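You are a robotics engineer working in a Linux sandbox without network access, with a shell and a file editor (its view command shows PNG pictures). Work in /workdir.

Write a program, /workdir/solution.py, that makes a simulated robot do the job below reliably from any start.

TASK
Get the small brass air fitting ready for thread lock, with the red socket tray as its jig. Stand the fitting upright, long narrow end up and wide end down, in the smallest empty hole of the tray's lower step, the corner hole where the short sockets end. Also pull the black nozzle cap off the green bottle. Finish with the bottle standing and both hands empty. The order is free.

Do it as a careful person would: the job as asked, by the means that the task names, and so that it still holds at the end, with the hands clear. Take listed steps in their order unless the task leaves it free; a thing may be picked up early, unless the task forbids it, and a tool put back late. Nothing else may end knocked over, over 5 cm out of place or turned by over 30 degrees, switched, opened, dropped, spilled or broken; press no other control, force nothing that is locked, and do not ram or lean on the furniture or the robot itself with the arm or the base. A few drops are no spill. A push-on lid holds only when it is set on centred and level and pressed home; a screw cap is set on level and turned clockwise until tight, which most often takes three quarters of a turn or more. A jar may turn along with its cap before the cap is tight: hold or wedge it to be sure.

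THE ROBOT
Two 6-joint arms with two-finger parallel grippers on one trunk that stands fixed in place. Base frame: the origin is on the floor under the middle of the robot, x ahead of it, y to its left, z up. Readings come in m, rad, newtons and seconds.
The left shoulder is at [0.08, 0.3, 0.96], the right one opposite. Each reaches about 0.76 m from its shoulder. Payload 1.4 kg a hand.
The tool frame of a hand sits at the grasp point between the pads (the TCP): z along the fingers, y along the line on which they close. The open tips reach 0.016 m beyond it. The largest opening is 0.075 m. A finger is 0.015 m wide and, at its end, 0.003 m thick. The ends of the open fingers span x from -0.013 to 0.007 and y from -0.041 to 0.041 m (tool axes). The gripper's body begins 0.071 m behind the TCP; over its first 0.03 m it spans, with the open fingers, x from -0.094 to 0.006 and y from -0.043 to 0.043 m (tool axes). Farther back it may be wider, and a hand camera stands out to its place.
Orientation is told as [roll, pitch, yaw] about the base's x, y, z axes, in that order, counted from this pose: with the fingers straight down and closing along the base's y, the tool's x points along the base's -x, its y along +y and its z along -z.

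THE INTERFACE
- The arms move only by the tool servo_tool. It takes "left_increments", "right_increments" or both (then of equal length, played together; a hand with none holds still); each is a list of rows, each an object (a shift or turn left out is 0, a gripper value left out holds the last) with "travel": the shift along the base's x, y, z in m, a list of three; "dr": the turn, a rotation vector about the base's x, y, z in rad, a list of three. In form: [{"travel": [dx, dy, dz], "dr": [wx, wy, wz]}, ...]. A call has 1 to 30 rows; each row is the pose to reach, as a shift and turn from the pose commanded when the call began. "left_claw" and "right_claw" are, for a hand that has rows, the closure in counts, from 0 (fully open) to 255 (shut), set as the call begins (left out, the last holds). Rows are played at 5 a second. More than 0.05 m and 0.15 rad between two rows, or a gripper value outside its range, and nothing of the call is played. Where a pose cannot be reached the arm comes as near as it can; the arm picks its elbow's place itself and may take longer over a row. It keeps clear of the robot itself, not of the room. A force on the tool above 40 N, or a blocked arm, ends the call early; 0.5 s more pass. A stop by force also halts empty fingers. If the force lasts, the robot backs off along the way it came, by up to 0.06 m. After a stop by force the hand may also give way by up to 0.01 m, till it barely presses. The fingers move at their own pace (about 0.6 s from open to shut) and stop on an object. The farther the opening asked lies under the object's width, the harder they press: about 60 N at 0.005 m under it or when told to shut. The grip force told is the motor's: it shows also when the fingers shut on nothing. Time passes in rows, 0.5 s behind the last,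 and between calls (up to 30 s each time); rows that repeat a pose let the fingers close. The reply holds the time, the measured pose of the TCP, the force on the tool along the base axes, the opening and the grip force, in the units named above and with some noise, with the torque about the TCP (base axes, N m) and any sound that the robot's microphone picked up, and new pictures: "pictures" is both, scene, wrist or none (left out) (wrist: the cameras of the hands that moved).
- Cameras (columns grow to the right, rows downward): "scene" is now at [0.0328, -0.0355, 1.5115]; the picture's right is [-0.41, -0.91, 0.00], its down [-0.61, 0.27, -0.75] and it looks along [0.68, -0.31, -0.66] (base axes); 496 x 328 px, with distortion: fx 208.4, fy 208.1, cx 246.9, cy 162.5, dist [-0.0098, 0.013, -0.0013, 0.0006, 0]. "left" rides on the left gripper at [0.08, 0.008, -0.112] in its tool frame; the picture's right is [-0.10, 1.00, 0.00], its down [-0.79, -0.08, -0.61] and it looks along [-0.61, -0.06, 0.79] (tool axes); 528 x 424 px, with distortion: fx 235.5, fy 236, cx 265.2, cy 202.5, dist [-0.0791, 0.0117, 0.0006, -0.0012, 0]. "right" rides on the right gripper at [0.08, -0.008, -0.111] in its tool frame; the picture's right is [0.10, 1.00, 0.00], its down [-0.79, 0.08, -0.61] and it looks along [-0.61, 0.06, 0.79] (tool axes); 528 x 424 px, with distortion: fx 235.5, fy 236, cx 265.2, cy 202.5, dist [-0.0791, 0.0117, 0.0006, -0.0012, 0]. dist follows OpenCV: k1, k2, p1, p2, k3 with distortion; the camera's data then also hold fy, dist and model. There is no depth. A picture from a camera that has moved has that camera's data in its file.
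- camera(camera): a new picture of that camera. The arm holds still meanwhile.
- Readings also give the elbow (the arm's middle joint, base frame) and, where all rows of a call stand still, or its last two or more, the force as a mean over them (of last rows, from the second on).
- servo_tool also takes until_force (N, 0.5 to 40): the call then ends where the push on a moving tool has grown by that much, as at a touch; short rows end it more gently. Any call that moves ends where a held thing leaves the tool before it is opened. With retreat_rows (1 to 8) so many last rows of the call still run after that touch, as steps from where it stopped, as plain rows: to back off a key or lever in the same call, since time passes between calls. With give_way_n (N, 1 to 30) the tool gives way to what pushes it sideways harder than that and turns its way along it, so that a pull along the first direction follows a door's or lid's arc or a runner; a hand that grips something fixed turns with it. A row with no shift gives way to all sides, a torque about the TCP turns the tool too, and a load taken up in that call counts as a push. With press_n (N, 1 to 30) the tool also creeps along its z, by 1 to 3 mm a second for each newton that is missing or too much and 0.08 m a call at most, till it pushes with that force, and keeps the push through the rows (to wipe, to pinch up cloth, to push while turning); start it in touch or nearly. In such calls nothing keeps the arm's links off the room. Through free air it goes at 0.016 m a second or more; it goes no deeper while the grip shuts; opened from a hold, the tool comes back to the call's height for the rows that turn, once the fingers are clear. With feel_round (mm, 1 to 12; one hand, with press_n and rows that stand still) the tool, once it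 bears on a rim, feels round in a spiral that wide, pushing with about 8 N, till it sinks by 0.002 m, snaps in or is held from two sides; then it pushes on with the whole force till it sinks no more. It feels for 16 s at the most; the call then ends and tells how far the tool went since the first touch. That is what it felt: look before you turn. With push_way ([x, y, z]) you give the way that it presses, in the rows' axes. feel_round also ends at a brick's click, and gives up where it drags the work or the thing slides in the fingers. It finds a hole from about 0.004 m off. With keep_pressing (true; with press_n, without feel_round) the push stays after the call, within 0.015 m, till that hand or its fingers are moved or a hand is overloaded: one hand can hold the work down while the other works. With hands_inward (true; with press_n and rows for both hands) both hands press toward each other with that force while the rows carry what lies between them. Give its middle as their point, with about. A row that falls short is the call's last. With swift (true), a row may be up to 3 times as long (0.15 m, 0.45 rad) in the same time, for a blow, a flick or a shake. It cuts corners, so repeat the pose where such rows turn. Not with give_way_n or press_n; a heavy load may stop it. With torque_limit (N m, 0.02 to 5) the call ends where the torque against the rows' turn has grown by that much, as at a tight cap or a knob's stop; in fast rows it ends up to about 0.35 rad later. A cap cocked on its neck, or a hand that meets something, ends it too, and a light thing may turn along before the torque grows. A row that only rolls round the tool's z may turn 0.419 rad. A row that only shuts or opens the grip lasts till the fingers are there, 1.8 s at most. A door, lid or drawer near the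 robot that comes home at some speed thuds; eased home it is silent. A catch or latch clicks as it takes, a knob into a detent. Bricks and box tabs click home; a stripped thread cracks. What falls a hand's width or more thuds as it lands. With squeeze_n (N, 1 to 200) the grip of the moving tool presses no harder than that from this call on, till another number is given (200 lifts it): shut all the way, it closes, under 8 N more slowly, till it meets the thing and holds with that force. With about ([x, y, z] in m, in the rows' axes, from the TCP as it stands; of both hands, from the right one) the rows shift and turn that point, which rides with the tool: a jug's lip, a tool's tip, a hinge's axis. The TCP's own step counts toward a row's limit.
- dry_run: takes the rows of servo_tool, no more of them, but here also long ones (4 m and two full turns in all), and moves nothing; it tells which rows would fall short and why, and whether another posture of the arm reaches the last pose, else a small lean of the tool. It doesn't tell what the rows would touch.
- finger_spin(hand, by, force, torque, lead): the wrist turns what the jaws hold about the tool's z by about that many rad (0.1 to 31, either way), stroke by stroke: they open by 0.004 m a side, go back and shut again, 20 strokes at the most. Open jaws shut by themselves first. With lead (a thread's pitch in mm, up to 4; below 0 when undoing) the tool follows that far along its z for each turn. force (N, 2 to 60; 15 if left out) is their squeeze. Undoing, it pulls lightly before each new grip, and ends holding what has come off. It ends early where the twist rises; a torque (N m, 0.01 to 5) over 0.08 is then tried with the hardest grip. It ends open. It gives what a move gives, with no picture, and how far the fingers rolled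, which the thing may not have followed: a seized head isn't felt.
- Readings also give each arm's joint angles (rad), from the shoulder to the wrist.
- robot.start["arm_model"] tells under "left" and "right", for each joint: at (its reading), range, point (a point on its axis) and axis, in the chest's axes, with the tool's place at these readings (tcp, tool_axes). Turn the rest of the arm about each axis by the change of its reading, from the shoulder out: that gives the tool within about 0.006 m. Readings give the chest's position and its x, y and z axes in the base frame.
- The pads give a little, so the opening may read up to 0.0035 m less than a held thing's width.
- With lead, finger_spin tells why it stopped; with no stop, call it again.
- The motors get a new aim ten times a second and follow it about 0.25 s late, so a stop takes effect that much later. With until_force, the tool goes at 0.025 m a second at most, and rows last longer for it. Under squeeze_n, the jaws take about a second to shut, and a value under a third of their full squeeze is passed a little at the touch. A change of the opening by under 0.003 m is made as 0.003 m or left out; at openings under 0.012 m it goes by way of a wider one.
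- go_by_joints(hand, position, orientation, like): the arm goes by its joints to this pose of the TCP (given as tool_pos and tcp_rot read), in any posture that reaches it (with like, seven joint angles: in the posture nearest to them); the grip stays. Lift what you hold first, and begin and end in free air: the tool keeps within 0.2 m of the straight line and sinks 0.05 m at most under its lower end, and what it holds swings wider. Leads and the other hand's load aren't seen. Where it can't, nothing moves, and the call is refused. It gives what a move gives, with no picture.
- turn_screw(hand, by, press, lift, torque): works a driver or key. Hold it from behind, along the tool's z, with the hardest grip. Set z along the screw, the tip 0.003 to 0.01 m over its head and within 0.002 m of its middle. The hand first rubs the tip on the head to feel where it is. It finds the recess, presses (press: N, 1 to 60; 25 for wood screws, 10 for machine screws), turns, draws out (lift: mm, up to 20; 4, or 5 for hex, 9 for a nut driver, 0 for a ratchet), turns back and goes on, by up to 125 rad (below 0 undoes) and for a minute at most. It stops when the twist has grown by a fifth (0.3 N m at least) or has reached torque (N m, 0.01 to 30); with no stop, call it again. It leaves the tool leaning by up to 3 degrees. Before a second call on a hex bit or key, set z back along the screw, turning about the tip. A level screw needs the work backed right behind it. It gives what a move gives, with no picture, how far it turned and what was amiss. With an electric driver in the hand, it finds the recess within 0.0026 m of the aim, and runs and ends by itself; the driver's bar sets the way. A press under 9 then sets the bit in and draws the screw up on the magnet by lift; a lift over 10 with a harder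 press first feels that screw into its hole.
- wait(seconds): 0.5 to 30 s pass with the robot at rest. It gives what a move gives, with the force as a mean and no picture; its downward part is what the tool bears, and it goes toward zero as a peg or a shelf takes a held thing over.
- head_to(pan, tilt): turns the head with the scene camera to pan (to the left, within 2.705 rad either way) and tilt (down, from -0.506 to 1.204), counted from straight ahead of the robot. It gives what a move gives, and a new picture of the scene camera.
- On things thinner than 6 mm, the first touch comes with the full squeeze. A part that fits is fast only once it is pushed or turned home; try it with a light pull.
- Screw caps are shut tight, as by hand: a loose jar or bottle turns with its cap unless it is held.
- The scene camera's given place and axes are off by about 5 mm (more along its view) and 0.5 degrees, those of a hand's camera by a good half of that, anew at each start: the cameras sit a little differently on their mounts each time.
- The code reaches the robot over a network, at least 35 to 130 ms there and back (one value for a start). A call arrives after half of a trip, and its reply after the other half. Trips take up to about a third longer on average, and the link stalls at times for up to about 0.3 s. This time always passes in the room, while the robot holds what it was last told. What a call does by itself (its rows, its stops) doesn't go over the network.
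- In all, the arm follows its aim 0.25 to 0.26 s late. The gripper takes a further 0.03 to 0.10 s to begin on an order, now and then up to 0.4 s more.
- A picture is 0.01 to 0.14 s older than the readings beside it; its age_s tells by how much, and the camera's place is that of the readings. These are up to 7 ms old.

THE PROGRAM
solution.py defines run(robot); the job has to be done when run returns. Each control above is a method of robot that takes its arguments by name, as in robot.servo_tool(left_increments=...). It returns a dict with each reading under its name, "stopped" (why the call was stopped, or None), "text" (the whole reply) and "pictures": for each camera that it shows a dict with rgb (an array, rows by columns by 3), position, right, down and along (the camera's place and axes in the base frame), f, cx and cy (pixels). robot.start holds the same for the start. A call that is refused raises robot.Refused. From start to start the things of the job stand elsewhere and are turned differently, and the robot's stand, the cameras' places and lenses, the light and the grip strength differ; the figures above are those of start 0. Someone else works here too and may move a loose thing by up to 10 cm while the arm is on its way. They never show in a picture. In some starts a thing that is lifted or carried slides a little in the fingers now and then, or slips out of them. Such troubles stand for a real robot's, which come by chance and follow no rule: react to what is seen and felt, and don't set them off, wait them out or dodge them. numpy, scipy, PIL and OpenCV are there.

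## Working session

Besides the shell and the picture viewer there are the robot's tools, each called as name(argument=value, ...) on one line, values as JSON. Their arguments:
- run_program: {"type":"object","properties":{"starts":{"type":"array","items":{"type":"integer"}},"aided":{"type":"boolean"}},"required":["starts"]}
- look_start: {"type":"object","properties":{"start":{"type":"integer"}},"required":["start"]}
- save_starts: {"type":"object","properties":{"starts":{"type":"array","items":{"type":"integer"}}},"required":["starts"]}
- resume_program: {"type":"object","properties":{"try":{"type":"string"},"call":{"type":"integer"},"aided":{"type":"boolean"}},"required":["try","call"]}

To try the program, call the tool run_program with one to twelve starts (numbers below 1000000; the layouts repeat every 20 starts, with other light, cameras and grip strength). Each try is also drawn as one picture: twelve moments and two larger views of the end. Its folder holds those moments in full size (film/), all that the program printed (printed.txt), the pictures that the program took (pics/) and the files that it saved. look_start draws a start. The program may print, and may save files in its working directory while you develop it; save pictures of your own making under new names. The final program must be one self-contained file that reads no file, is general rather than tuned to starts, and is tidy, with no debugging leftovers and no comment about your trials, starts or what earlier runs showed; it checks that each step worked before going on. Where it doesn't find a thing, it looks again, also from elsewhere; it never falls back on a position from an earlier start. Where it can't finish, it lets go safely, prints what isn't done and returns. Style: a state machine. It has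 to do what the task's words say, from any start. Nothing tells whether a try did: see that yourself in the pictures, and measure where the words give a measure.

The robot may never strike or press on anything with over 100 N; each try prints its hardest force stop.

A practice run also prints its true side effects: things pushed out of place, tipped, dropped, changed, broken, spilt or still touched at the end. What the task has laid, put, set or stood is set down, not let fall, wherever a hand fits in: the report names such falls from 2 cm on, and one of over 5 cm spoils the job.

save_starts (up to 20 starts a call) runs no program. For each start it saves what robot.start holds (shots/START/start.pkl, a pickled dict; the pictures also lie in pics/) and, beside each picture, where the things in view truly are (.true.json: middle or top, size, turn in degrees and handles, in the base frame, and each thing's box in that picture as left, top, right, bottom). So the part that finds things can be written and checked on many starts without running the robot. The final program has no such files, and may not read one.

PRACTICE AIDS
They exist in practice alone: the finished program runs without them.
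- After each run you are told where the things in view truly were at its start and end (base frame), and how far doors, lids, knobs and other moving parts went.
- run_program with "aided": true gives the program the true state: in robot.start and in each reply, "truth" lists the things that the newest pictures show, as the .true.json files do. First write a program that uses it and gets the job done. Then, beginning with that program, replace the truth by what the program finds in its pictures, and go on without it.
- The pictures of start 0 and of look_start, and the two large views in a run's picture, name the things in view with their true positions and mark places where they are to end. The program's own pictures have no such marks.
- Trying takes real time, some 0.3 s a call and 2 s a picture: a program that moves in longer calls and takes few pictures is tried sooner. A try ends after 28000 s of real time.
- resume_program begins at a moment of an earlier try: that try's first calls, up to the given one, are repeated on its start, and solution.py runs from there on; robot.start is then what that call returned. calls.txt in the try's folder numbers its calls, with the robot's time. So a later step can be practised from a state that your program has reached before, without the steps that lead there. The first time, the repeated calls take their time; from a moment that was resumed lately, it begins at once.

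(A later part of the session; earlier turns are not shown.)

View /workdir/pics/m.png

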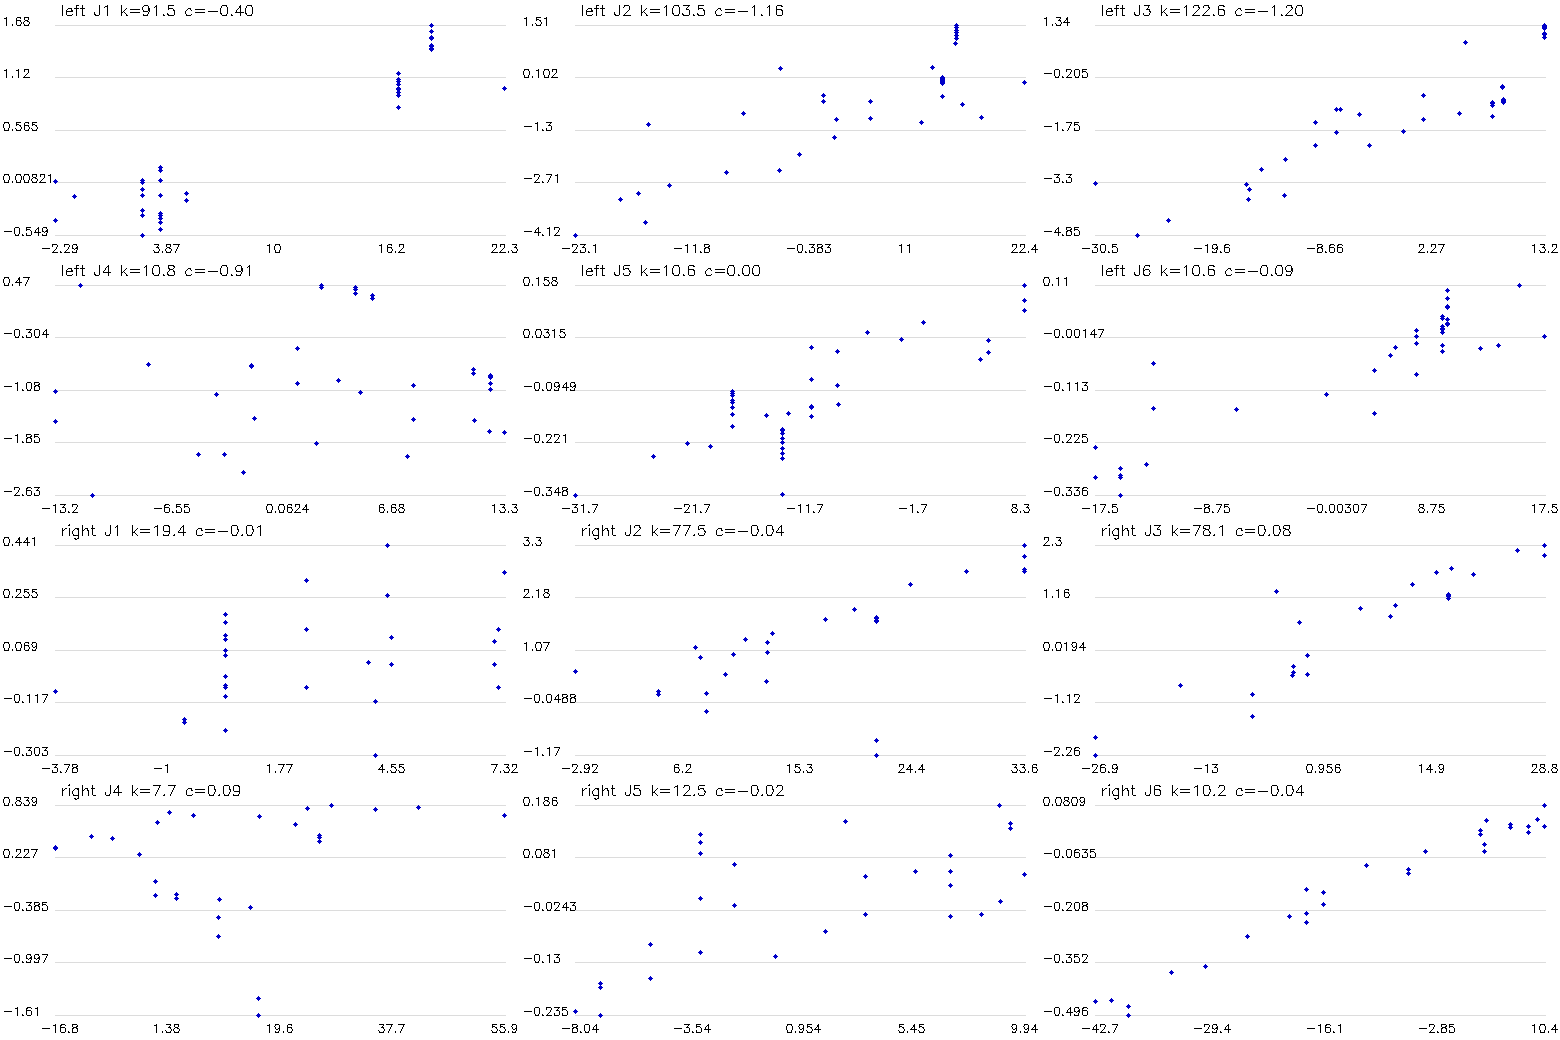

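```bash
cd /workdir; ls; ls dev dev/src runs; cat dev/build.sh; wc -l dev/src/*.py; cat dev/src/a_geometry.py dev/src/b_shapes.py
```

```text
dev
pics
runs
shots
solution.py
start0
dev:
ba.py
base.py
build.sh
cam.py
clear.py
core.py
det1.py
devlog.py
ex1.py
ex2.py
ex3.py
ex4.py
ex5.py
ex6.py
ex7.py
ex8.py
fing.py
fing2.py
fing3.py
fing4.py
hand.py
jfit.py
lib.py
meta.pkl
mont.py
off1.py
off_003_start10.pkl
off_006_start3.pkl
plot.py
prof.py
reach.py
shapefit.py
show.py
side.py
sil_003_start10_right.npy
sil_006_start3_left.npy
sil_006_start3_right.npy
src
stiff.py
tc.pkl
tc2.pkl
tc3.pkl
tc4.pkl
tc5.pkl
traycal.py
traycal2.py
traycal3.py
traycal4.py

dev/src:
a_geometry.py
b_shapes.py
c_vision.py
d_filter.py
e_robot.py
f_search.py

runs:
002_start1
003_start10
004_start10
004_start2
005_start10
005_start2
006_start3
007_start0
007_start10
008_start10
009_start10
#!/bin/bash
# build.sh [extra dev files...]
cd /workdir/dev; cat src/*.py "$@" > ../solution.py; python3 -m py_compile ../solution.py && rm -rf ../__pycache__
  123 dev/src/a_geometry.py
   79 dev/src/b_shapes.py
  155 dev/src/c_vision.py
  159 dev/src/d_filter.py
  154 dev/src/e_robot.py
   46 dev/src/f_search.py
  716 total
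"""Stand the brass air fitting in the red tray's corner hole and uncap the green bottle.

The arms' readings are some degrees off, so every thing is located by matching the outline of
its shape in the hand cameras' pictures. One Kalman filter holds the poses of the things along
with the arms' joint offsets, and a state machine does the job on top of it.
"""
import cv2
import numpy as np
from scipy import ndimage
from scipy.spatial.transform import Rotation

MM = 1e-3
DEG = np.pi / 180
BENCH_Z = 0.9
UP = np.array([0.0, 0.0, 1.0])
FINGERS_DOWN = np.diag([-1.0, 1.0, -1.0])
FULL_OPENING = 75 * MM


# ---------------------------------------------------------------- geometry

def rotation(vector):
    return cv2.Rodrigues(np.asarray(vector, float))[0]


def rotation_vector(matrix):
    return Rotation.from_matrix(matrix).as_rotvec()


def orthonormal(matrix):
    u, _, vt = np.linalg.svd(np.asarray(matrix, float))
    return u @ vt


def unit(v):
    return v / (np.linalg.norm(v, axis=-1, keepdims=True) + 1e-12)


def heading(angle):
    return np.array([np.cos(angle), np.sin(angle), 0.0])


def wrapped(angle, period=2 * np.pi):
    return (angle + period / 2) % period - period / 2


def tool_axes(tilt, azimuth):
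    """Jaws closing level, fingers leaning by `tilt` from straight down toward `azimuth`."""
    return rotation(azimuth * UP) @ rotation([0, -tilt, 0]) @ FINGERS_DOWN


class Pose:
    """A rigid transform: `a * b` chains two, `a(points)` maps points."""

    def __init__(self, origin=(0, 0, 0), axes=np.eye(3)):
        self.origin = np.array(origin, float)
        self.axes = axes

    def __call__(self, points):
        return np.asarray(points) @ self.axes.T + self.origin

    def __mul__(self, other):
        return Pose(self(other.origin), self.axes @ other.axes)

    def inverse(self):
        return Pose(-self.origin @ self.axes, self.axes.T)

    def shifted(self, by):
        return Pose(self.origin + by, self.axes)

    def toward(self, other, share):
        turn = rotation_vector(other.axes @ self.axes.T)
        return Pose(self.origin + share * (other.origin - self.origin), rotation(share * turn) @ self.axes)


class Arm:
    """The kinematics of one arm, from the robot's own model of it."""

    JOINTS = [0, 1, 3, 4, 5, 6]
    STRAIGHTEST_ELBOW = 0.45
    RANGE_MARGIN = 0.06
    TURN_WEIGHT = 0.2

    def __init__(self, start, side):
        model = start["arm_model"][side]
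        chest = np.array(start["chest position"])
        self.rest = np.array(model["at"])[self.JOINTS]
        self.low, self.high = np.array(model["range"])[self.JOINTS].T + [[self.RANGE_MARGIN], [-self.RANGE_MARGIN]]
        self.low[2] = self.STRAIGHTEST_ELBOW
        self.points = np.array(model["point"])[self.JOINTS] + chest
        self.directions = unit(np.array(model["axis"])[self.JOINTS])
        self.tool = Pose(np.array(model["tcp"]) + chest, orthonormal(np.array(model["tool_axes"]).T))

    def chain(self, joints):
        """The tool's pose, and a point on each joint's axis and that axis' direction."""
        moved, points, directions = Pose(), [], []
        for point, direction, change in zip(self.points, self.directions, joints - self.rest):
            points.append(moved(point))
            directions.append(moved.axes @ direction)
            turn = rotation(direction * change)
            moved = moved * Pose(point - turn @ point, turn)
        return moved * self.tool, np.array(points), np.array(directions)

    def forward(self, joints):
        return self.chain(joints)[0]

    def inverse(self, goal, joints):
        """The joints that come nearest to `goal` from `joints`, and whether they reach it."""
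        for _ in range(40):
            tool, points, directions = self.chain(joints)
            turn = cv2.Rodrigues(goal.axes @ tool.axes.T)[0].ravel()
            miss = np.r_[goal.origin - tool.origin, self.TURN_WEIGHT * turn]
            if np.linalg.norm(miss) < 0.01 * MM:
                break
            jacobian = np.r_[np.cross(directions, tool.origin - points).T, self.TURN_WEIGHT * directions.T]
            step = jacobian.T @ np.linalg.solve(jacobian @ jacobian.T + 1e-4 * np.eye(6), miss)
            joints = np.clip(joints + step * min(1, 0.4 / np.abs(step).max()), self.low, self.high)
        return joints, np.linalg.norm(miss) < 0.5 * MM

    def azimuth_to(self, point):
        return np.arctan2(*(point - self.points[0])[1::-1])


# ---------------------------------------------------------------- shapes

def ring(radius, z, centre=(0, 0), corners=20):
    angle = np.linspace(0, 2 * np.pi, corners, endpoint=False)
    return np.c_[centre[0] + radius * np.cos(angle), centre[1] + radius * np.sin(angle), np.full(corners, z)] * MM


def turned(*profile, **options):
    """The corners of a convex solid of revolution, from (radius, height) pairs in mm."""
    return np.vstack([ring(radius, z, **options) for radius, z in profile])


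def slab(*profile):
    """The corners of a convex solid with rounded oblong sections, from (half length, half width, height) in mm."""
    angle = np.linspace(0, 2 * np.pi, 28, endpoint=False)
    x, y = (np.sign(v) * np.abs(v) ** 0.7 for v in (np.cos(angle), np.sin(angle)))
    return np.vstack([np.c_[a * x, b * y, np.full(len(angle), z)] for a, b, z in profile]) * MM


class Shape:
    """Convex `parts` that make the outline, `rims` of holes in level faces, and `clutter` that hides some of both."""

    def __init__(self, parts, rims=(), clutter=()):
        self.parts, self.rims, self.clutter = list(parts), list(rims), list(clutter)
        self.corners = np.vstack(self.parts)
        self.middle = (self.corners.min(0) + self.corners.max(0)) / 2


def tray_shape():
    """Origin on the bench under the corner hole, x from the lower step to the upper, y along the rows."""
    def prism(near, far):
        return np.array([(x, -11.4, z) for x, z in near] + [(x, 344.4, z) for x, z in far]) * MM

    lower = prism([(-16.9, 3.9), (-16.9, 10.1), (-12.5, 15.0), (61.9, 15.0), (61.9, 3.9)],
                  [(-15.9, 4.4), (-15.9, 17.0), (-11.6, 21.9), (66.8, 21.9), (66.8, 4.4)])
    upper = prism([(15.0, 3.9), (15.0, 33.0), (17.3, 37.8), (61.9, 37.8), (61.9, 3.9)],
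                  [(37.8, 4.4), (37.8, 25.8), (40.2, 30.6), (66.8, 30.6), (66.8, 4.4)])
    holes = [(0, 0, 9.07, 15.0), (5.5, 215.3, 13.9, 19.3), (7.9, 249.0, 16.5, 20.0), (8.8, 285.9, 17.3, 20.7),
             (11.7, 324.8, 18.0, 21.5), (37.5, 8.7, 18.0, 37.4), (38.3, 47.1, 17.2, 36.7),
             (39.4, 84.2, 16.0, 35.9), (41.9, 118.1, 13.7, 35.2)]
    short = [(0, 21, 8.5), (0, 42, 8.5), (0, 62, 8.5), (1, 84, 9.5), (3, 106, 10.5), (4, 131, 11.5),
             (5, 156, 12.5), (5, 184, 13)]
    deep = [(44, 148, 13.5), (45, 175, 12.5), (46, 203, 11.5), (47, 227, 10.5), (49, 251, 9.5), (51, 272, 8.5),
            (52, 293, 8.5), (53, 314, 8)]
    sockets = [turned((r + 1, low), (r + 1, high), centre=(x, y), corners=10)
               for row, low, high in ((short, 16, 33), (deep, 33, 66)) for x, y, r in row]
    return Shape([lower, upper], [ring(r, z, (x, y), 28) for x, y, r, z in holes], sockets)


def finger_shape(opening):
    """The ends of both fingers in the tool frame, with the rest of the gripper as clutter."""
    def pair(*corners):
        corners = np.array(corners) * MM + [0, opening / 2 + 0.55 * MM, 0]
        return [corners, corners * [1, -1, 1]]

    tip = [(-6, 0, 16), (5.6, 0, 16), (-6, 2.4, 16), (5.6, 2.4, 16)]
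    knee = [(-26.4, 0, -10.9), (6, 0, -10.9), (-26.4, 3, -10.9), (6, 6.9, -10.9)]
    root = [(-37.6, 0, -30), (6, 0, -30), (-37.6, 3, -30), (6, 14.9, -30)]
    base = [(-80, -2, -70), (8, -2, -70), (-80, 25, -70), (8, 32, -55), (-38, -2, -26), (-38, 6, -26), (8, 22, -26)]
    body = np.array([(x, y, z) for x in (-94, 8) for y in (-45, 45) for z in (-64, -80)]) * MM
    return Shape(pair(*tip, *knee) + pair(*knee, *root), clutter=pair(*base) + [body])


TRAY = tray_shape()
HOLE_RIM_Z = 15 * MM
HOLE_FLOOR_Z = 4 * MM

FITTING = Shape([turned((7.95, 0), (7.95, 9.0), corners=6),
                 turned((4.8, 8), (4.8, 13.7), (3.4, 16.1)),
                 turned((3.4, 15.7), (4.8, 18.3), (5.15, 21.8), (4.6, 24.4), (3.8, 27.1))])
FITTING_GRIP = np.array([0, 0, 21.5]) * MM

CAP = Shape([turned((10.8, 0), (10.8, 6.3), (7.3, 8.6)), turned((7.3, 6), (6.3, 19.3), (4, 22.3)),
             turned((4, 19), (4, 22.3), (1.85, 49.5))])
CAP_SEAT = np.array([0, 0, 114]) * MM
BOTTLE_BODY = slab((25, 13.5, 0), (26.8, 14.2, 4), (26.8, 14.2, 89.4), (24.5, 12.3, 96.7), (12.8, 8.4, 102.7))
BOTTLE = Shape([BOTTLE_BODY] + [part + CAP_SEAT for part in CAP.parts], clutter=[turned((13, 105), (13, 114))])
```

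```bash
cd /workdir; cat dev/src/c_vision.py dev/src/d_filter.py
```

```text
# ---------------------------------------------------------------- pictures

class Picture:
    """A picture and its lens. Points are given in the camera's frame."""

    def __init__(self, data):
        self.rgb = np.asarray(data["rgb"], np.float32)
        self.read_pose = Pose(data["position"], orthonormal(np.array([data["right"], data["down"], data["along"]]).T))
        self.focal = np.array([data["f"], data.get("fy", data["f"])])
        self.centre = np.array([data["cx"], data["cy"]])
        self.distortion = data.get("dist", np.zeros(5))
        self.size = np.array(self.rgb.shape[1::-1])

    def balanced(self, tint, region=np.s_[:]):
        """Takes the colour cast out, given the tint that a region has on average."""
        mean = self.rgb[region].mean((0, 1)) + 1
        self.rgb *= np.float32(tint * mean[1] / mean)
        return self

    def project(self, points):
        x, y = np.moveaxis(pinhole(points), -1, 0)
        k1, k2, p1, p2, k3 = self.distortion
        r2 = np.minimum(x * x + y * y, 3.0)
        radial = 1 + r2 * (k1 + r2 * (k2 + r2 * k3))
        bent = [x * radial + 2 * p1 * x * y + p2 * (r2 + 2 * x * x), y * radial + p1 * (r2 + 2 * y * y) + 2 * p2 * x * y]
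        return np.stack(bent, -1) * self.focal + self.centre

    def shows(self, points, border=3):
        pixels = self.project(points)
        ahead = np.linalg.norm(pinhole(points), axis=-1) < 1.7
        return ahead & (pixels >= border).all(-1) & (pixels < self.size - border).all(-1)


def pinhole(points):
    return points[..., :2] / np.maximum(points[..., 2:], 5 * MM)


def sampled(image, pixels):
    """The image's values at an array of (column, row) places."""
    flat = np.clip(pixels, -1e4, 1e4).reshape(-1, pixels.shape[-2], 2).astype(np.float32)
    values = cv2.remap(image, flat, None, cv2.INTER_LINEAR, borderMode=cv2.BORDER_REPLICATE)
    return values.reshape(pixels.shape[:-1] + image.shape[2:])


def ramp(value, low, high):
    return np.clip((value - low) / (high - low), 0, 1).astype(np.float32)


def red_look(rgb):
    """Each look gives how much a pixel looks like its thing (0 to 1), and a channel that drops at the outline."""
    r, g, b = cv2.split(rgb)
    return ramp((r - np.maximum(g, b)) / (r + 15), 0.3, 0.5) * ramp((g - b) / (r + 15), 0.3, 0.15), r - g


def brass_look(rgb):
    r, g, b = cv2.split(rgb)
    return ramp((g - b) / (g + 15), 0.3, 0.5) * ramp(g / (r + 1), 0.55, 0.65) * ramp(g / (r + 1), 1.02, 0.94), g - 1.4 * b


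def dark_look(rgb):
    return ramp(rgb[..., 0], 150, 90), -rgb[..., 0]


def bottle_look(rgb):
    """Dark green or black."""
    r, g, _ = cv2.split(rgb)
    return ramp(r, 150, 100) * ramp((r - g) / (r + g + 20), 0.06, 0.0), -r


def greenness(rgb):
    r, g, b = cv2.split(rgb)
    return ramp((g - r) / (g + r + 20), -0.04, 0.0) * ramp((g - b) / (g + 20), 0.12, 0.25)


def hull(points):
    """The indices of the points that make the outline, in one sense of turning."""
    return cv2.convexHull(pinhole(points).astype(np.float32), returnPoints=False).ravel()


def covered(points, solid, margin):
    """Whether the points are seen within a convex solid's outline, widened by `margin` (rad)."""
    corners = pinhole(solid[hull(solid)])
    along = unit(np.roll(corners, -1, 0) - corners)
    offset = pinhole(points)[:, None] - corners
    return (offset[..., 0] * along[:, 1] - offset[..., 1] * along[:, 0] < margin).all(1)


def outline(picture, shape, pose, hiding, spacing):
    """Points on the visible outline of a shape at `pose` (camera frame), and their outward normals in the picture."""
    pixel = 1 / picture.focal[0]
    parts = [pose(part) for part in shape.parts]
    loops = [(part[hull(part)], 1, parts[:i] + parts[i + 1:]) for i, part in enumerate(parts)]
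    for rim in map(pose, shape.rims):
        width = np.linalg.norm(rim[0] - rim[len(rim) // 2])
        if -width * (rim[0] @ pose.axes[:, 2]) / (rim[0] @ rim[0]) > 4.5 * pixel:
            loops.append((rim[hull(rim)], -1, []))
    points, tangents = [], []
    for loop, sense, others in loops:
        loop = np.vstack([loop, loop[:1]])
        reach = np.r_[0, np.cumsum(np.linalg.norm(np.diff(pinhole(loop), axis=0), axis=1))]
        marks = np.arange(0.5 * spacing * pixel, reach[-1], spacing * pixel)[:2000]
        side = np.searchsorted(reach, marks) - 1
        share = (marks - reach[side]) / (reach[side + 1] - reach[side])
        near, far = loop[side], loop[side + 1]
        share = share * near[:, 2] / (share * near[:, 2] + (1 - share) * far[:, 2])
        found = near + share[:, None] * (far - near)
        keep = picture.shows(found)
        for other in others:
            keep &= ~covered(found, other, -0.05 * pixel)
        points.append(found[keep])
        tangents.append(sense * unit(far - near)[keep])
    points, tangents = np.vstack(points), np.vstack(tangents)
    keep = np.ones(len(points), bool)
    for solid in list(map(pose, shape.clutter)) + list(hiding):
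        if picture.shows(solid, -100).any():
            keep &= ~covered(points, solid, 1.5 * pixel)
    points, tangents = points[keep], tangents[keep]
    along = unit(picture.project(points + 0.1 * MM * tangents) - picture.project(points))
    return points, along[:, ::-1] * [1, -1]


def find_edges(likeness, channel, pixels, normals, reach):
    """How far along its normal the edge lies from each pixel, and where there is one."""
    steps = np.arange(-reach - 1, reach + 1.01, 0.25)
    profile = sampled(channel, pixels[:, None] + normals[:, None] * steps[:, None])
    drop, steps = profile[:, :-8] - profile[:, 8:], steps[4:-4]
    if drop.ndim == 3:
        drop = np.linalg.norm(drop, axis=2)
    best = np.argmax(drop * np.exp(-0.5 * (steps / reach) ** 2), axis=1)
    peak = drop[np.arange(len(best)), best]
    weight = np.maximum(drop - 0.5 * peak[:, None], 0) * (np.abs(steps - steps[best][:, None]) < 1.6)
    offset = (weight * steps).sum(1) / (weight.sum(1) + 1e-9)
    inside = sampled(likeness, pixels + normals * (offset[:, None] - 1.75))
    return offset, (peak > 12) & (inside > 0.3) & (best > 0) & (best < len(steps) - 1)


def silhouette(picture, solids):
    mask = np.zeros(picture.rgb.shape[:2], np.uint8)
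    for solid in solids:
        loop = solid[hull(solid)]
        fine = np.linspace(loop, np.roll(loop, -1, 0), 6, endpoint=False, axis=1).reshape(-1, 3)
        cv2.fillPoly(mask, [np.int32(np.clip(picture.project(fine), -3000, 3000) * 16)], 1, shift=4)
    return mask.astype(np.float32)


def best_shift(picture, likeness, solids, hiding, reach):
    """The shift in pixels that lays the solids' silhouette best over the likeness."""
    mask = silhouette(picture, solids)
    surround = cv2.dilate(mask, np.ones((11, 11))) - mask
    template = mask - 0.7 * surround
    seen = (likeness - 0.3) * (1 - silhouette(picture, hiding))
    score = cv2.matchTemplate(np.pad(seen, reach), template, cv2.TM_CCORR)
    return np.array(np.unravel_index(score.argmax(), score.shape))[::-1] - reach


# ---------------------------------------------------------------- what is where

def slopes(measure, mean, indices):
    """How a function of the state changes with some of the state's entries."""
    nudge, first = 1e-6, measure(mean)
    return np.transpose([(measure(mean + nudge * row) - first) / nudge for row in np.eye(len(mean))[indices]])


class Belief:
    """A Kalman filter. Hands and things each own a slice of its state."""

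    def __init__(self):
        self.mean = np.zeros(0)
        self.covariance = np.zeros((0, 0))

    def allot(self, spread):
        indices = np.arange(len(spread)) + len(self.mean)
        self.mean = np.pad(self.mean, (0, len(spread)))
        self.covariance = np.pad(self.covariance, (0, len(spread)))
        self.loosen(indices, spread)
        return indices

    def loosen(self, indices, spread):
        self.covariance[indices, indices] += np.square(spread) + 1e-14

    def reset(self, indices, spread):
        self.mean[indices] = 0
        self.covariance[indices] = self.covariance[:, indices] = 0
        self.loosen(indices, spread)

    def accept(self, match):
        prior = self.covariance[np.ix_(match.indices, match.indices)]
        gain = np.linalg.solve(prior, self.covariance[match.indices]).T
        self.mean += gain @ (match.mean - self.mean)[match.indices]
        self.covariance -= gain @ (prior - match.covariance) @ gain.T


class Thing:
    """A shape whose pose is estimated: in the room, or in the tool frame of the hand that holds it."""

    def __init__(self, belief, shape, look, spacing, grip=np.zeros(3)):
        self.belief, self.shape, self.look, self.spacing, self.grip = belief, shape, look, spacing, grip
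        self.indices = belief.allot(np.zeros(6))
        self.anchor, self.holder = None, None

    def put(self, pose, shift_spread, turn_spread, holder=None):
        self.anchor, self.holder = pose, holder
        self.belief.reset(self.indices, np.r_[shift_spread, turn_spread])

    def stand(self, place, yaw, spread, yaw_spread):
        self.put(Pose(np.r_[place[:2], BENCH_Z], rotation(yaw * UP)), [spread, spread, 0], [0, 0, yaw_spread])

    def loosen(self, shift_spread, turn_spread):
        self.belief.loosen(self.indices, np.r_[np.ones(3) * shift_spread, np.ones(3) * turn_spread])

    def pass_to(self, holder):
        """From now on the thing moves with this hand, or with none."""
        def local(mean):
            return holder.pose_for(mean).inverse() * self.pose_for(mean) if holder else self.pose_for(mean)

        def state(mean):
            return np.r_[local(mean)(self.grip), rotation_vector(local(mean).axes @ anchor.axes.T)]

        belief = self.belief
        anchor, jacobian = local(belief.mean), np.eye(len(belief.mean))
        jacobian[self.indices] = slopes(state, belief.mean, np.arange(len(belief.mean)))
        belief.covariance = jacobian @ belief.covariance @ jacobian.T
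        belief.mean[self.indices] = 0
        self.anchor, self.holder = anchor, holder
        self.loosen(0.3 * MM, 1 * DEG)

    def local_pose(self, mean):
        shift, turn = mean[self.indices].reshape(2, 3)
        axes = rotation(turn) @ self.anchor.axes
        return Pose(self.anchor(self.grip) + shift - axes @ self.grip, axes)

    def pose_for(self, mean):
        return self.holder.pose_for(mean) * self.local_pose(mean) if self.holder else self.local_pose(mean)

    @property
    def pose(self):
        return self.pose_for(self.belief.mean)

    @property
    def in_hand(self):
        return self.local_pose(self.belief.mean)

    @property
    def yaw(self):
        return np.arctan2(*self.pose.axes[1::-1, 0])

    def solids(self):
        return [self.pose(part) for part in self.shape.parts + self.shape.clutter] if self.anchor else []


class Match:
    """The state that best lays a thing's outline on the edges in one picture."""

    EDGE_NOISE = 1.0
    BLUR_SPREAD = 0.5
    REACHES = np.array([12, 9, 7, 5, 4, 3, 2.5, 2, 2])

    def __init__(self, camera, picture, thing, hiding=(), search=True):
        belief = thing.belief
        self.indices = np.unique(np.r_[camera.indices, thing.indices, (thing.holder or thing).indices])
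        self.mean, self.blur = belief.mean.copy(), 0.0
        self.prior_mean = belief.mean[self.indices]
        self.covariance = belief.covariance[np.ix_(self.indices, self.indices)]
        self.prior = np.linalg.inv(self.covariance)
        self.relative = lambda mean: camera.eye_for(mean, picture).inverse() * thing.pose_for(mean)
        self.picture, self.support, self.count, self.surprise = picture, 0.0, 0, 0.0
        eye = camera.eye_for(self.mean, picture).inverse()
        hiding = [eye(solid) for solid in hiding]
        likeness, channel = thing.look(picture.rgb)
        doubt = self.doubt(thing.shape.middle)
        reaches = self.REACHES[self.REACHES <= min(4 + 2 * doubt, thing.spacing * 4)]
        for reach in [None] * search + list(reaches):
            pose = self.relative(self.mean)
            points, normals = outline(picture, thing.shape, pose, hiding, thing.spacing)
            if len(points) < 10:
                self.support, self.count = 0.0, 0
                return
            pixels = picture.project(points)
            if reach is None:
                shift = best_shift(picture, likeness, map(pose, thing.shape.parts), hiding, int(min(4 + 3.5 * doubt, 60)))
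                offset, found, reach = normals @ shift, np.ones(len(points), bool), 9
            else:
                offset, found = find_edges(likeness, channel, pixels, normals, reach)
            edges = pixels + normals * offset[:, None]
            miss = self.solve(pose.inverse()(points)[found], normals[found], edges[found], reach / 3)
            self.count = int((np.abs(miss) < 0.8).sum())
            self.support = self.count / len(points)
        change = self.mean[self.indices] - self.prior_mean
        self.surprise = np.sqrt(change @ self.prior @ change)

    def doubt(self, point):
        """By how many pixels the point may lie off its expected place."""
        jacobian = slopes(lambda mean: self.picture.project(self.relative(mean)(point)), self.mean, self.indices)
        return np.sqrt(np.linalg.eigvalsh(jacobian @ self.covariance @ jacobian.T)[-1])

    def solve(self, points, normals, edges, tolerance):
        def misses(mean):
            return ((self.picture.project(self.relative(mean)(points)) - edges) * normals).sum(1)

        start, first = self.mean[self.indices].copy(), misses(self.mean)
        jacobian = np.c_[slopes(misses, self.mean, self.indices), np.ones(len(points))]
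        prior = np.pad(self.prior, (0, 1))
        prior[-1, -1] = self.BLUR_SPREAD ** -2
        pull = prior @ np.r_[self.prior_mean - start, 0]
        step = np.r_[np.zeros(len(start)), self.blur]
        for _ in range(5):
            weight = 1 / (1 + ((first + jacobian @ step) / tolerance) ** 2) / max(self.EDGE_NOISE, tolerance) ** 2
            covariance = np.linalg.inv(prior + jacobian.T @ (weight[:, None] * jacobian))
            step = covariance @ (pull - jacobian.T @ (weight * first))
        self.mean[self.indices] = start + step[:-1]
        self.blur, self.covariance = step[-1], covariance[:-1, :-1]
        return first + jacobian @ step
```

```bash
cd /workdir; cat dev/src/e_robot.py dev/src/f_search.py
```

```text
# ---------------------------------------------------------------- the robot

class Camera:
    """A camera that sits a little off its mount."""

    def __init__(self, robot, belief, name, shift_spread, turn_spread):
        self.robot, self.belief, self.name = robot, belief, name
        self.mount = self.indices = belief.allot(np.r_[shift_spread * np.array([1, 1, 1.5]), [turn_spread] * 3])

    def eye_for(self, mean, picture):
        shift, turn = mean[self.mount].reshape(2, 3)
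        return picture.read_pose * Pose(shift, rotation(turn))

    def solids(self):
        return []


class Head(Camera):
    ROOM_TINT = np.array([1.09, 1, 0.87])

    def __init__(self, robot, belief):
        super().__init__(robot, belief, "scene", 4 * MM, 0.4 * DEG)

    def picture_toward(self, pan, tilt):
        self.robot.head_to(pan=pan, tilt=tilt)
        return Picture(self.robot.camera(camera=self.name)["pictures"][self.name]).balanced(self.ROOM_TINT)


class Hand(Camera):
    """An arm with its gripper and camera. Goals are true poses: the estimated errors of the readings are allowed for."""

    OFFSET_SPREAD = np.array([0.7, 0.7, 1, 2.5, 2.5, 2.5]) * DEG
    GRIPPER_TINT, GRIPPER_IN_PICTURE = np.array([0.96, 1, 1.07]), np.s_[330:, 220:310]
    ROW_SHIFT, ROW_TURN, MOST_ROWS = 30 * MM, 0.1, 26

    def __init__(self, robot, belief, side):
        super().__init__(robot, belief, side, 2 * MM, 0.3 * DEG)
        self.arm = Arm(robot.start, side)
        self.offsets = belief.allot(self.OFFSET_SPREAD)
        self.play = belief.allot(np.full(3, 1 * MM))
        self.indices = np.r_[self.mount, self.offsets, self.play]
        self.fingers = Thing(belief, None, dark_look, 2.5)
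        self.fingers.put(Pose(), np.zeros(3), np.zeros(3), holder=self)
        self.read(robot.start)
        self.commanded, self.travelled = self.read_pose, 0.0

    def read(self, reply):
        def reading(name):
            return np.array(reply[f"{self.name}_{name}"], float)

        axes = Rotation.from_euler("xyz", reading("tcp_rot")).as_matrix() @ FINGERS_DOWN
        self.read_pose = Pose(reading("tool_pos"), axes)
        self.joints = reading("joint angles")[Arm.JOINTS]
        self.model_inverse = self.arm.forward(self.joints).inverse()
        self.opening, self.force = float(reading("opening")), reading("wrist_force")
        self.fingers.shape = finger_shape(self.opening)

    def correction(self, mean):
        return self.arm.forward(self.joints + mean[self.offsets]).shifted(mean[self.play]) * self.model_inverse

    def pose_for(self, mean):
        return self.correction(mean) * self.read_pose

    def eye_for(self, mean, picture):
        return self.correction(mean) * super().eye_for(mean, picture)

    @property
    def pose(self):
        return self.pose_for(self.belief.mean)

    def solids(self):
        return self.fingers.solids()

    def picture(self):
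        """A new picture. The fingers in it tell how the camera sits."""
        reply = self.robot.servo_tool(**{f"{self.name}_increments": [{"travel": [0, 0, 0]}]}, pictures="wrist")
        self.read(reply)
        share = min(self.travelled / 0.05, 1)
        self.belief.loosen(self.play, (0.2 + 0.9 * share) * MM)
        self.belief.loosen(self.offsets[3:], (0.03 + 0.12 * share) * DEG)
        self.travelled = 0.0
        picture = Picture(reply["pictures"][self.name]).balanced(self.GRIPPER_TINT, self.GRIPPER_IN_PICTURE)
        match = Match(self, picture, self.fingers, search=False)
        if match.support > 0.4:
            self.belief.accept(match)
        return picture

    def joints_for(self, goal):
        """The joint readings at which the tool is truly at `goal`, and whether the arm reaches that."""
        offsets = self.belief.mean[self.offsets]
        joints, reached = self.arm.inverse(goal.shifted(-self.belief.mean[self.play]), self.joints + offsets)
        return joints - offsets, reached

    def rows_to(self, target, pace):
        """Increments along the straight way from the commanded pose to `target`, kept within the arm's reach."""
        start, joints, rows = self.commanded, self.joints, []
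        turn = np.linalg.norm(rotation_vector(target.axes @ start.axes.T))
        count = np.ceil(max(np.linalg.norm(target.origin - start.origin) / pace, turn / self.ROW_TURN, 1))
        count = int(min(count, self.MOST_ROWS))
        for share in np.arange(1, count + 1) / count:
            pose = start.toward(target, share)
            joints, reached = self.arm.inverse(pose, joints)
            pose = pose if reached else self.arm.forward(joints)
            rows.append({"travel": (pose.origin - start.origin).tolist(),
                         "dr": rotation_vector(pose.axes @ start.axes.T).tolist()})
        return rows

    def command(self, target, pace=ROW_SHIFT, rest=1, opening=None, **options):
        """One servo call toward a pose given as it is read. Tells whether all of it was played."""
        rows = self.rows_to(target, pace)
        options[f"{self.name}_increments"] = rows + rows[-1:] * rest
        if opening is not None:
            options[f"{self.name}_claw"] = int(round(255 * (1 - opening / FULL_OPENING)))
        reply = self.robot.servo_tool(**options)
        before = self.read_pose
        self.read(reply)
        self.travelled += np.linalg.norm(self.read_pose.origin - before.origin)
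        played = not reply["stopped"] and not any("out of reach" in key for key in reply)
        end = Pose(self.commanded.origin + rows[-1]["travel"], rotation(rows[-1]["dr"]) @ self.commanded.axes)
        self.commanded = end if played else self.read_pose
        return played

    def go(self, goal, **options):
        return self.command(self.arm.forward(self.joints_for(goal)[0]), **options)

    def shift(self, by, **options):
        return self.command(self.commanded.shifted(by), **options)

    def nudge(self, goal):
        """A small correction that spares the shoulder, which sticks most, and eases off what friction has held back."""
        tool, points, directions = self.arm.chain(self.joints)
        willing = np.array([1, 0.1, 1, 1, 1, 1])
        jacobian = np.r_[np.cross(directions, tool.origin - points).T, 0.03 * directions.T] * willing
        miss = np.r_[goal.origin - self.pose.origin, 0.03 * rotation_vector(goal.axes @ self.pose.axes.T)]
        change = willing * np.linalg.solve(jacobian.T @ jacobian + 1e-4 * np.eye(6), jacobian.T @ miss)
        lead = self.arm.inverse(self.commanded, self.joints)[0] - self.joints
        return self.command(self.arm.forward(self.joints + 0.6 * lead + 1.2 * change), rest=0)

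    def settle(self, goal, sideways, upward, point=np.zeros(3), tries=8):
        """Brings a point of the tool frame within these distances of where `goal` has it."""
        for _ in range(tries):
            miss = goal(point) - self.pose(point)
            if np.hypot(*miss[:2]) < sideways and abs(miss[2]) < upward:
                return True
            if np.linalg.norm(miss) > 12 * MM:
                self.go(goal)
            else:
                self.nudge(Pose(self.pose.origin + miss, goal.axes))
        return False

    def set_jaws(self, opening, rest=4, **options):
        self.command(self.commanded, rest=rest, opening=opening, **options)


# ---------------------------------------------------------------- searching the bench

def bench_grid(step):
    x, y = np.meshgrid(np.arange(0.28, 0.95, step), np.arange(-0.6, 0.6, step), indexing="ij")
    return np.stack([x, y, np.full_like(x, BENCH_Z)], -1)


def seen_at(picture, eye, image, points):
    """The image's values where points of the room are seen, and 0 outside the picture."""
    points = eye.inverse()(points)
    return sampled(image, picture.project(points)) * picture.shows(points, 0)


def search_tray(picture, eye):
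    """Place and yaw of the red oblong that best fills the tray's footprint and no more, and how well."""
    step, half = 4 * MM, 56
    grid = bench_grid(step)
    red = np.pad(seen_at(picture, eye, red_look(picture.rgb)[0], grid + 15 * MM * UP), half).astype(np.float32)
    near = np.stack(np.mgrid[-half:half + 1, -half:half + 1], -1) * step
    best = (-1.0,)
    for yaw in np.arange(-60, 61, 4) * DEG:
        outside = (np.abs(near @ rotation(yaw * UP)[:2, :2]) - TRAY.corners.max(0)[:2] + TRAY.middle[:2]).max(-1)
        inner, border = outside < 0, (outside > 12 * MM) & (outside < 30 * MM)
        score = cv2.matchTemplate(red, np.float32(inner / inner.sum() - border / border.sum()), cv2.TM_CCORR)
        if score.max() > best[0]:
            middle = grid[np.unravel_index(score.argmax(), score.shape)]
            best = score.max(), (middle - rotation(yaw * UP) @ TRAY.middle)[:2], yaw
    return best


def search_upright(picture, eye, likeness, heights, clear_width, clear_height, step):
    """Scores and places, best first, of columns that show the likeness up to `heights` and nothing of it around."""
    grid = bench_grid(step)
    across = unit(np.cross(UP, grid - eye.origin))

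    def mean_at(offsets):
        return np.mean([seen_at(picture, eye, likeness, grid + side * across + z * UP) for side, z in offsets], axis=0)

    around = [[(-clear_width, z) for z in heights[::2]], [(clear_width, z) for z in heights[::2]],
              [(0, clear_height)], [(0, -clear_width * 1.5)]]
    score = mean_at([(0, z) for z in heights]) - 0.4 * np.sum([mean_at(offsets) for offsets in around], axis=0)
    peaks = (score == ndimage.maximum_filter(score, int(4 * clear_width / step))) & (score > 0.1)
    order = np.argsort(-score[peaks])
    return list(zip(score[peaks][order], grid[peaks][order, :2]))
```

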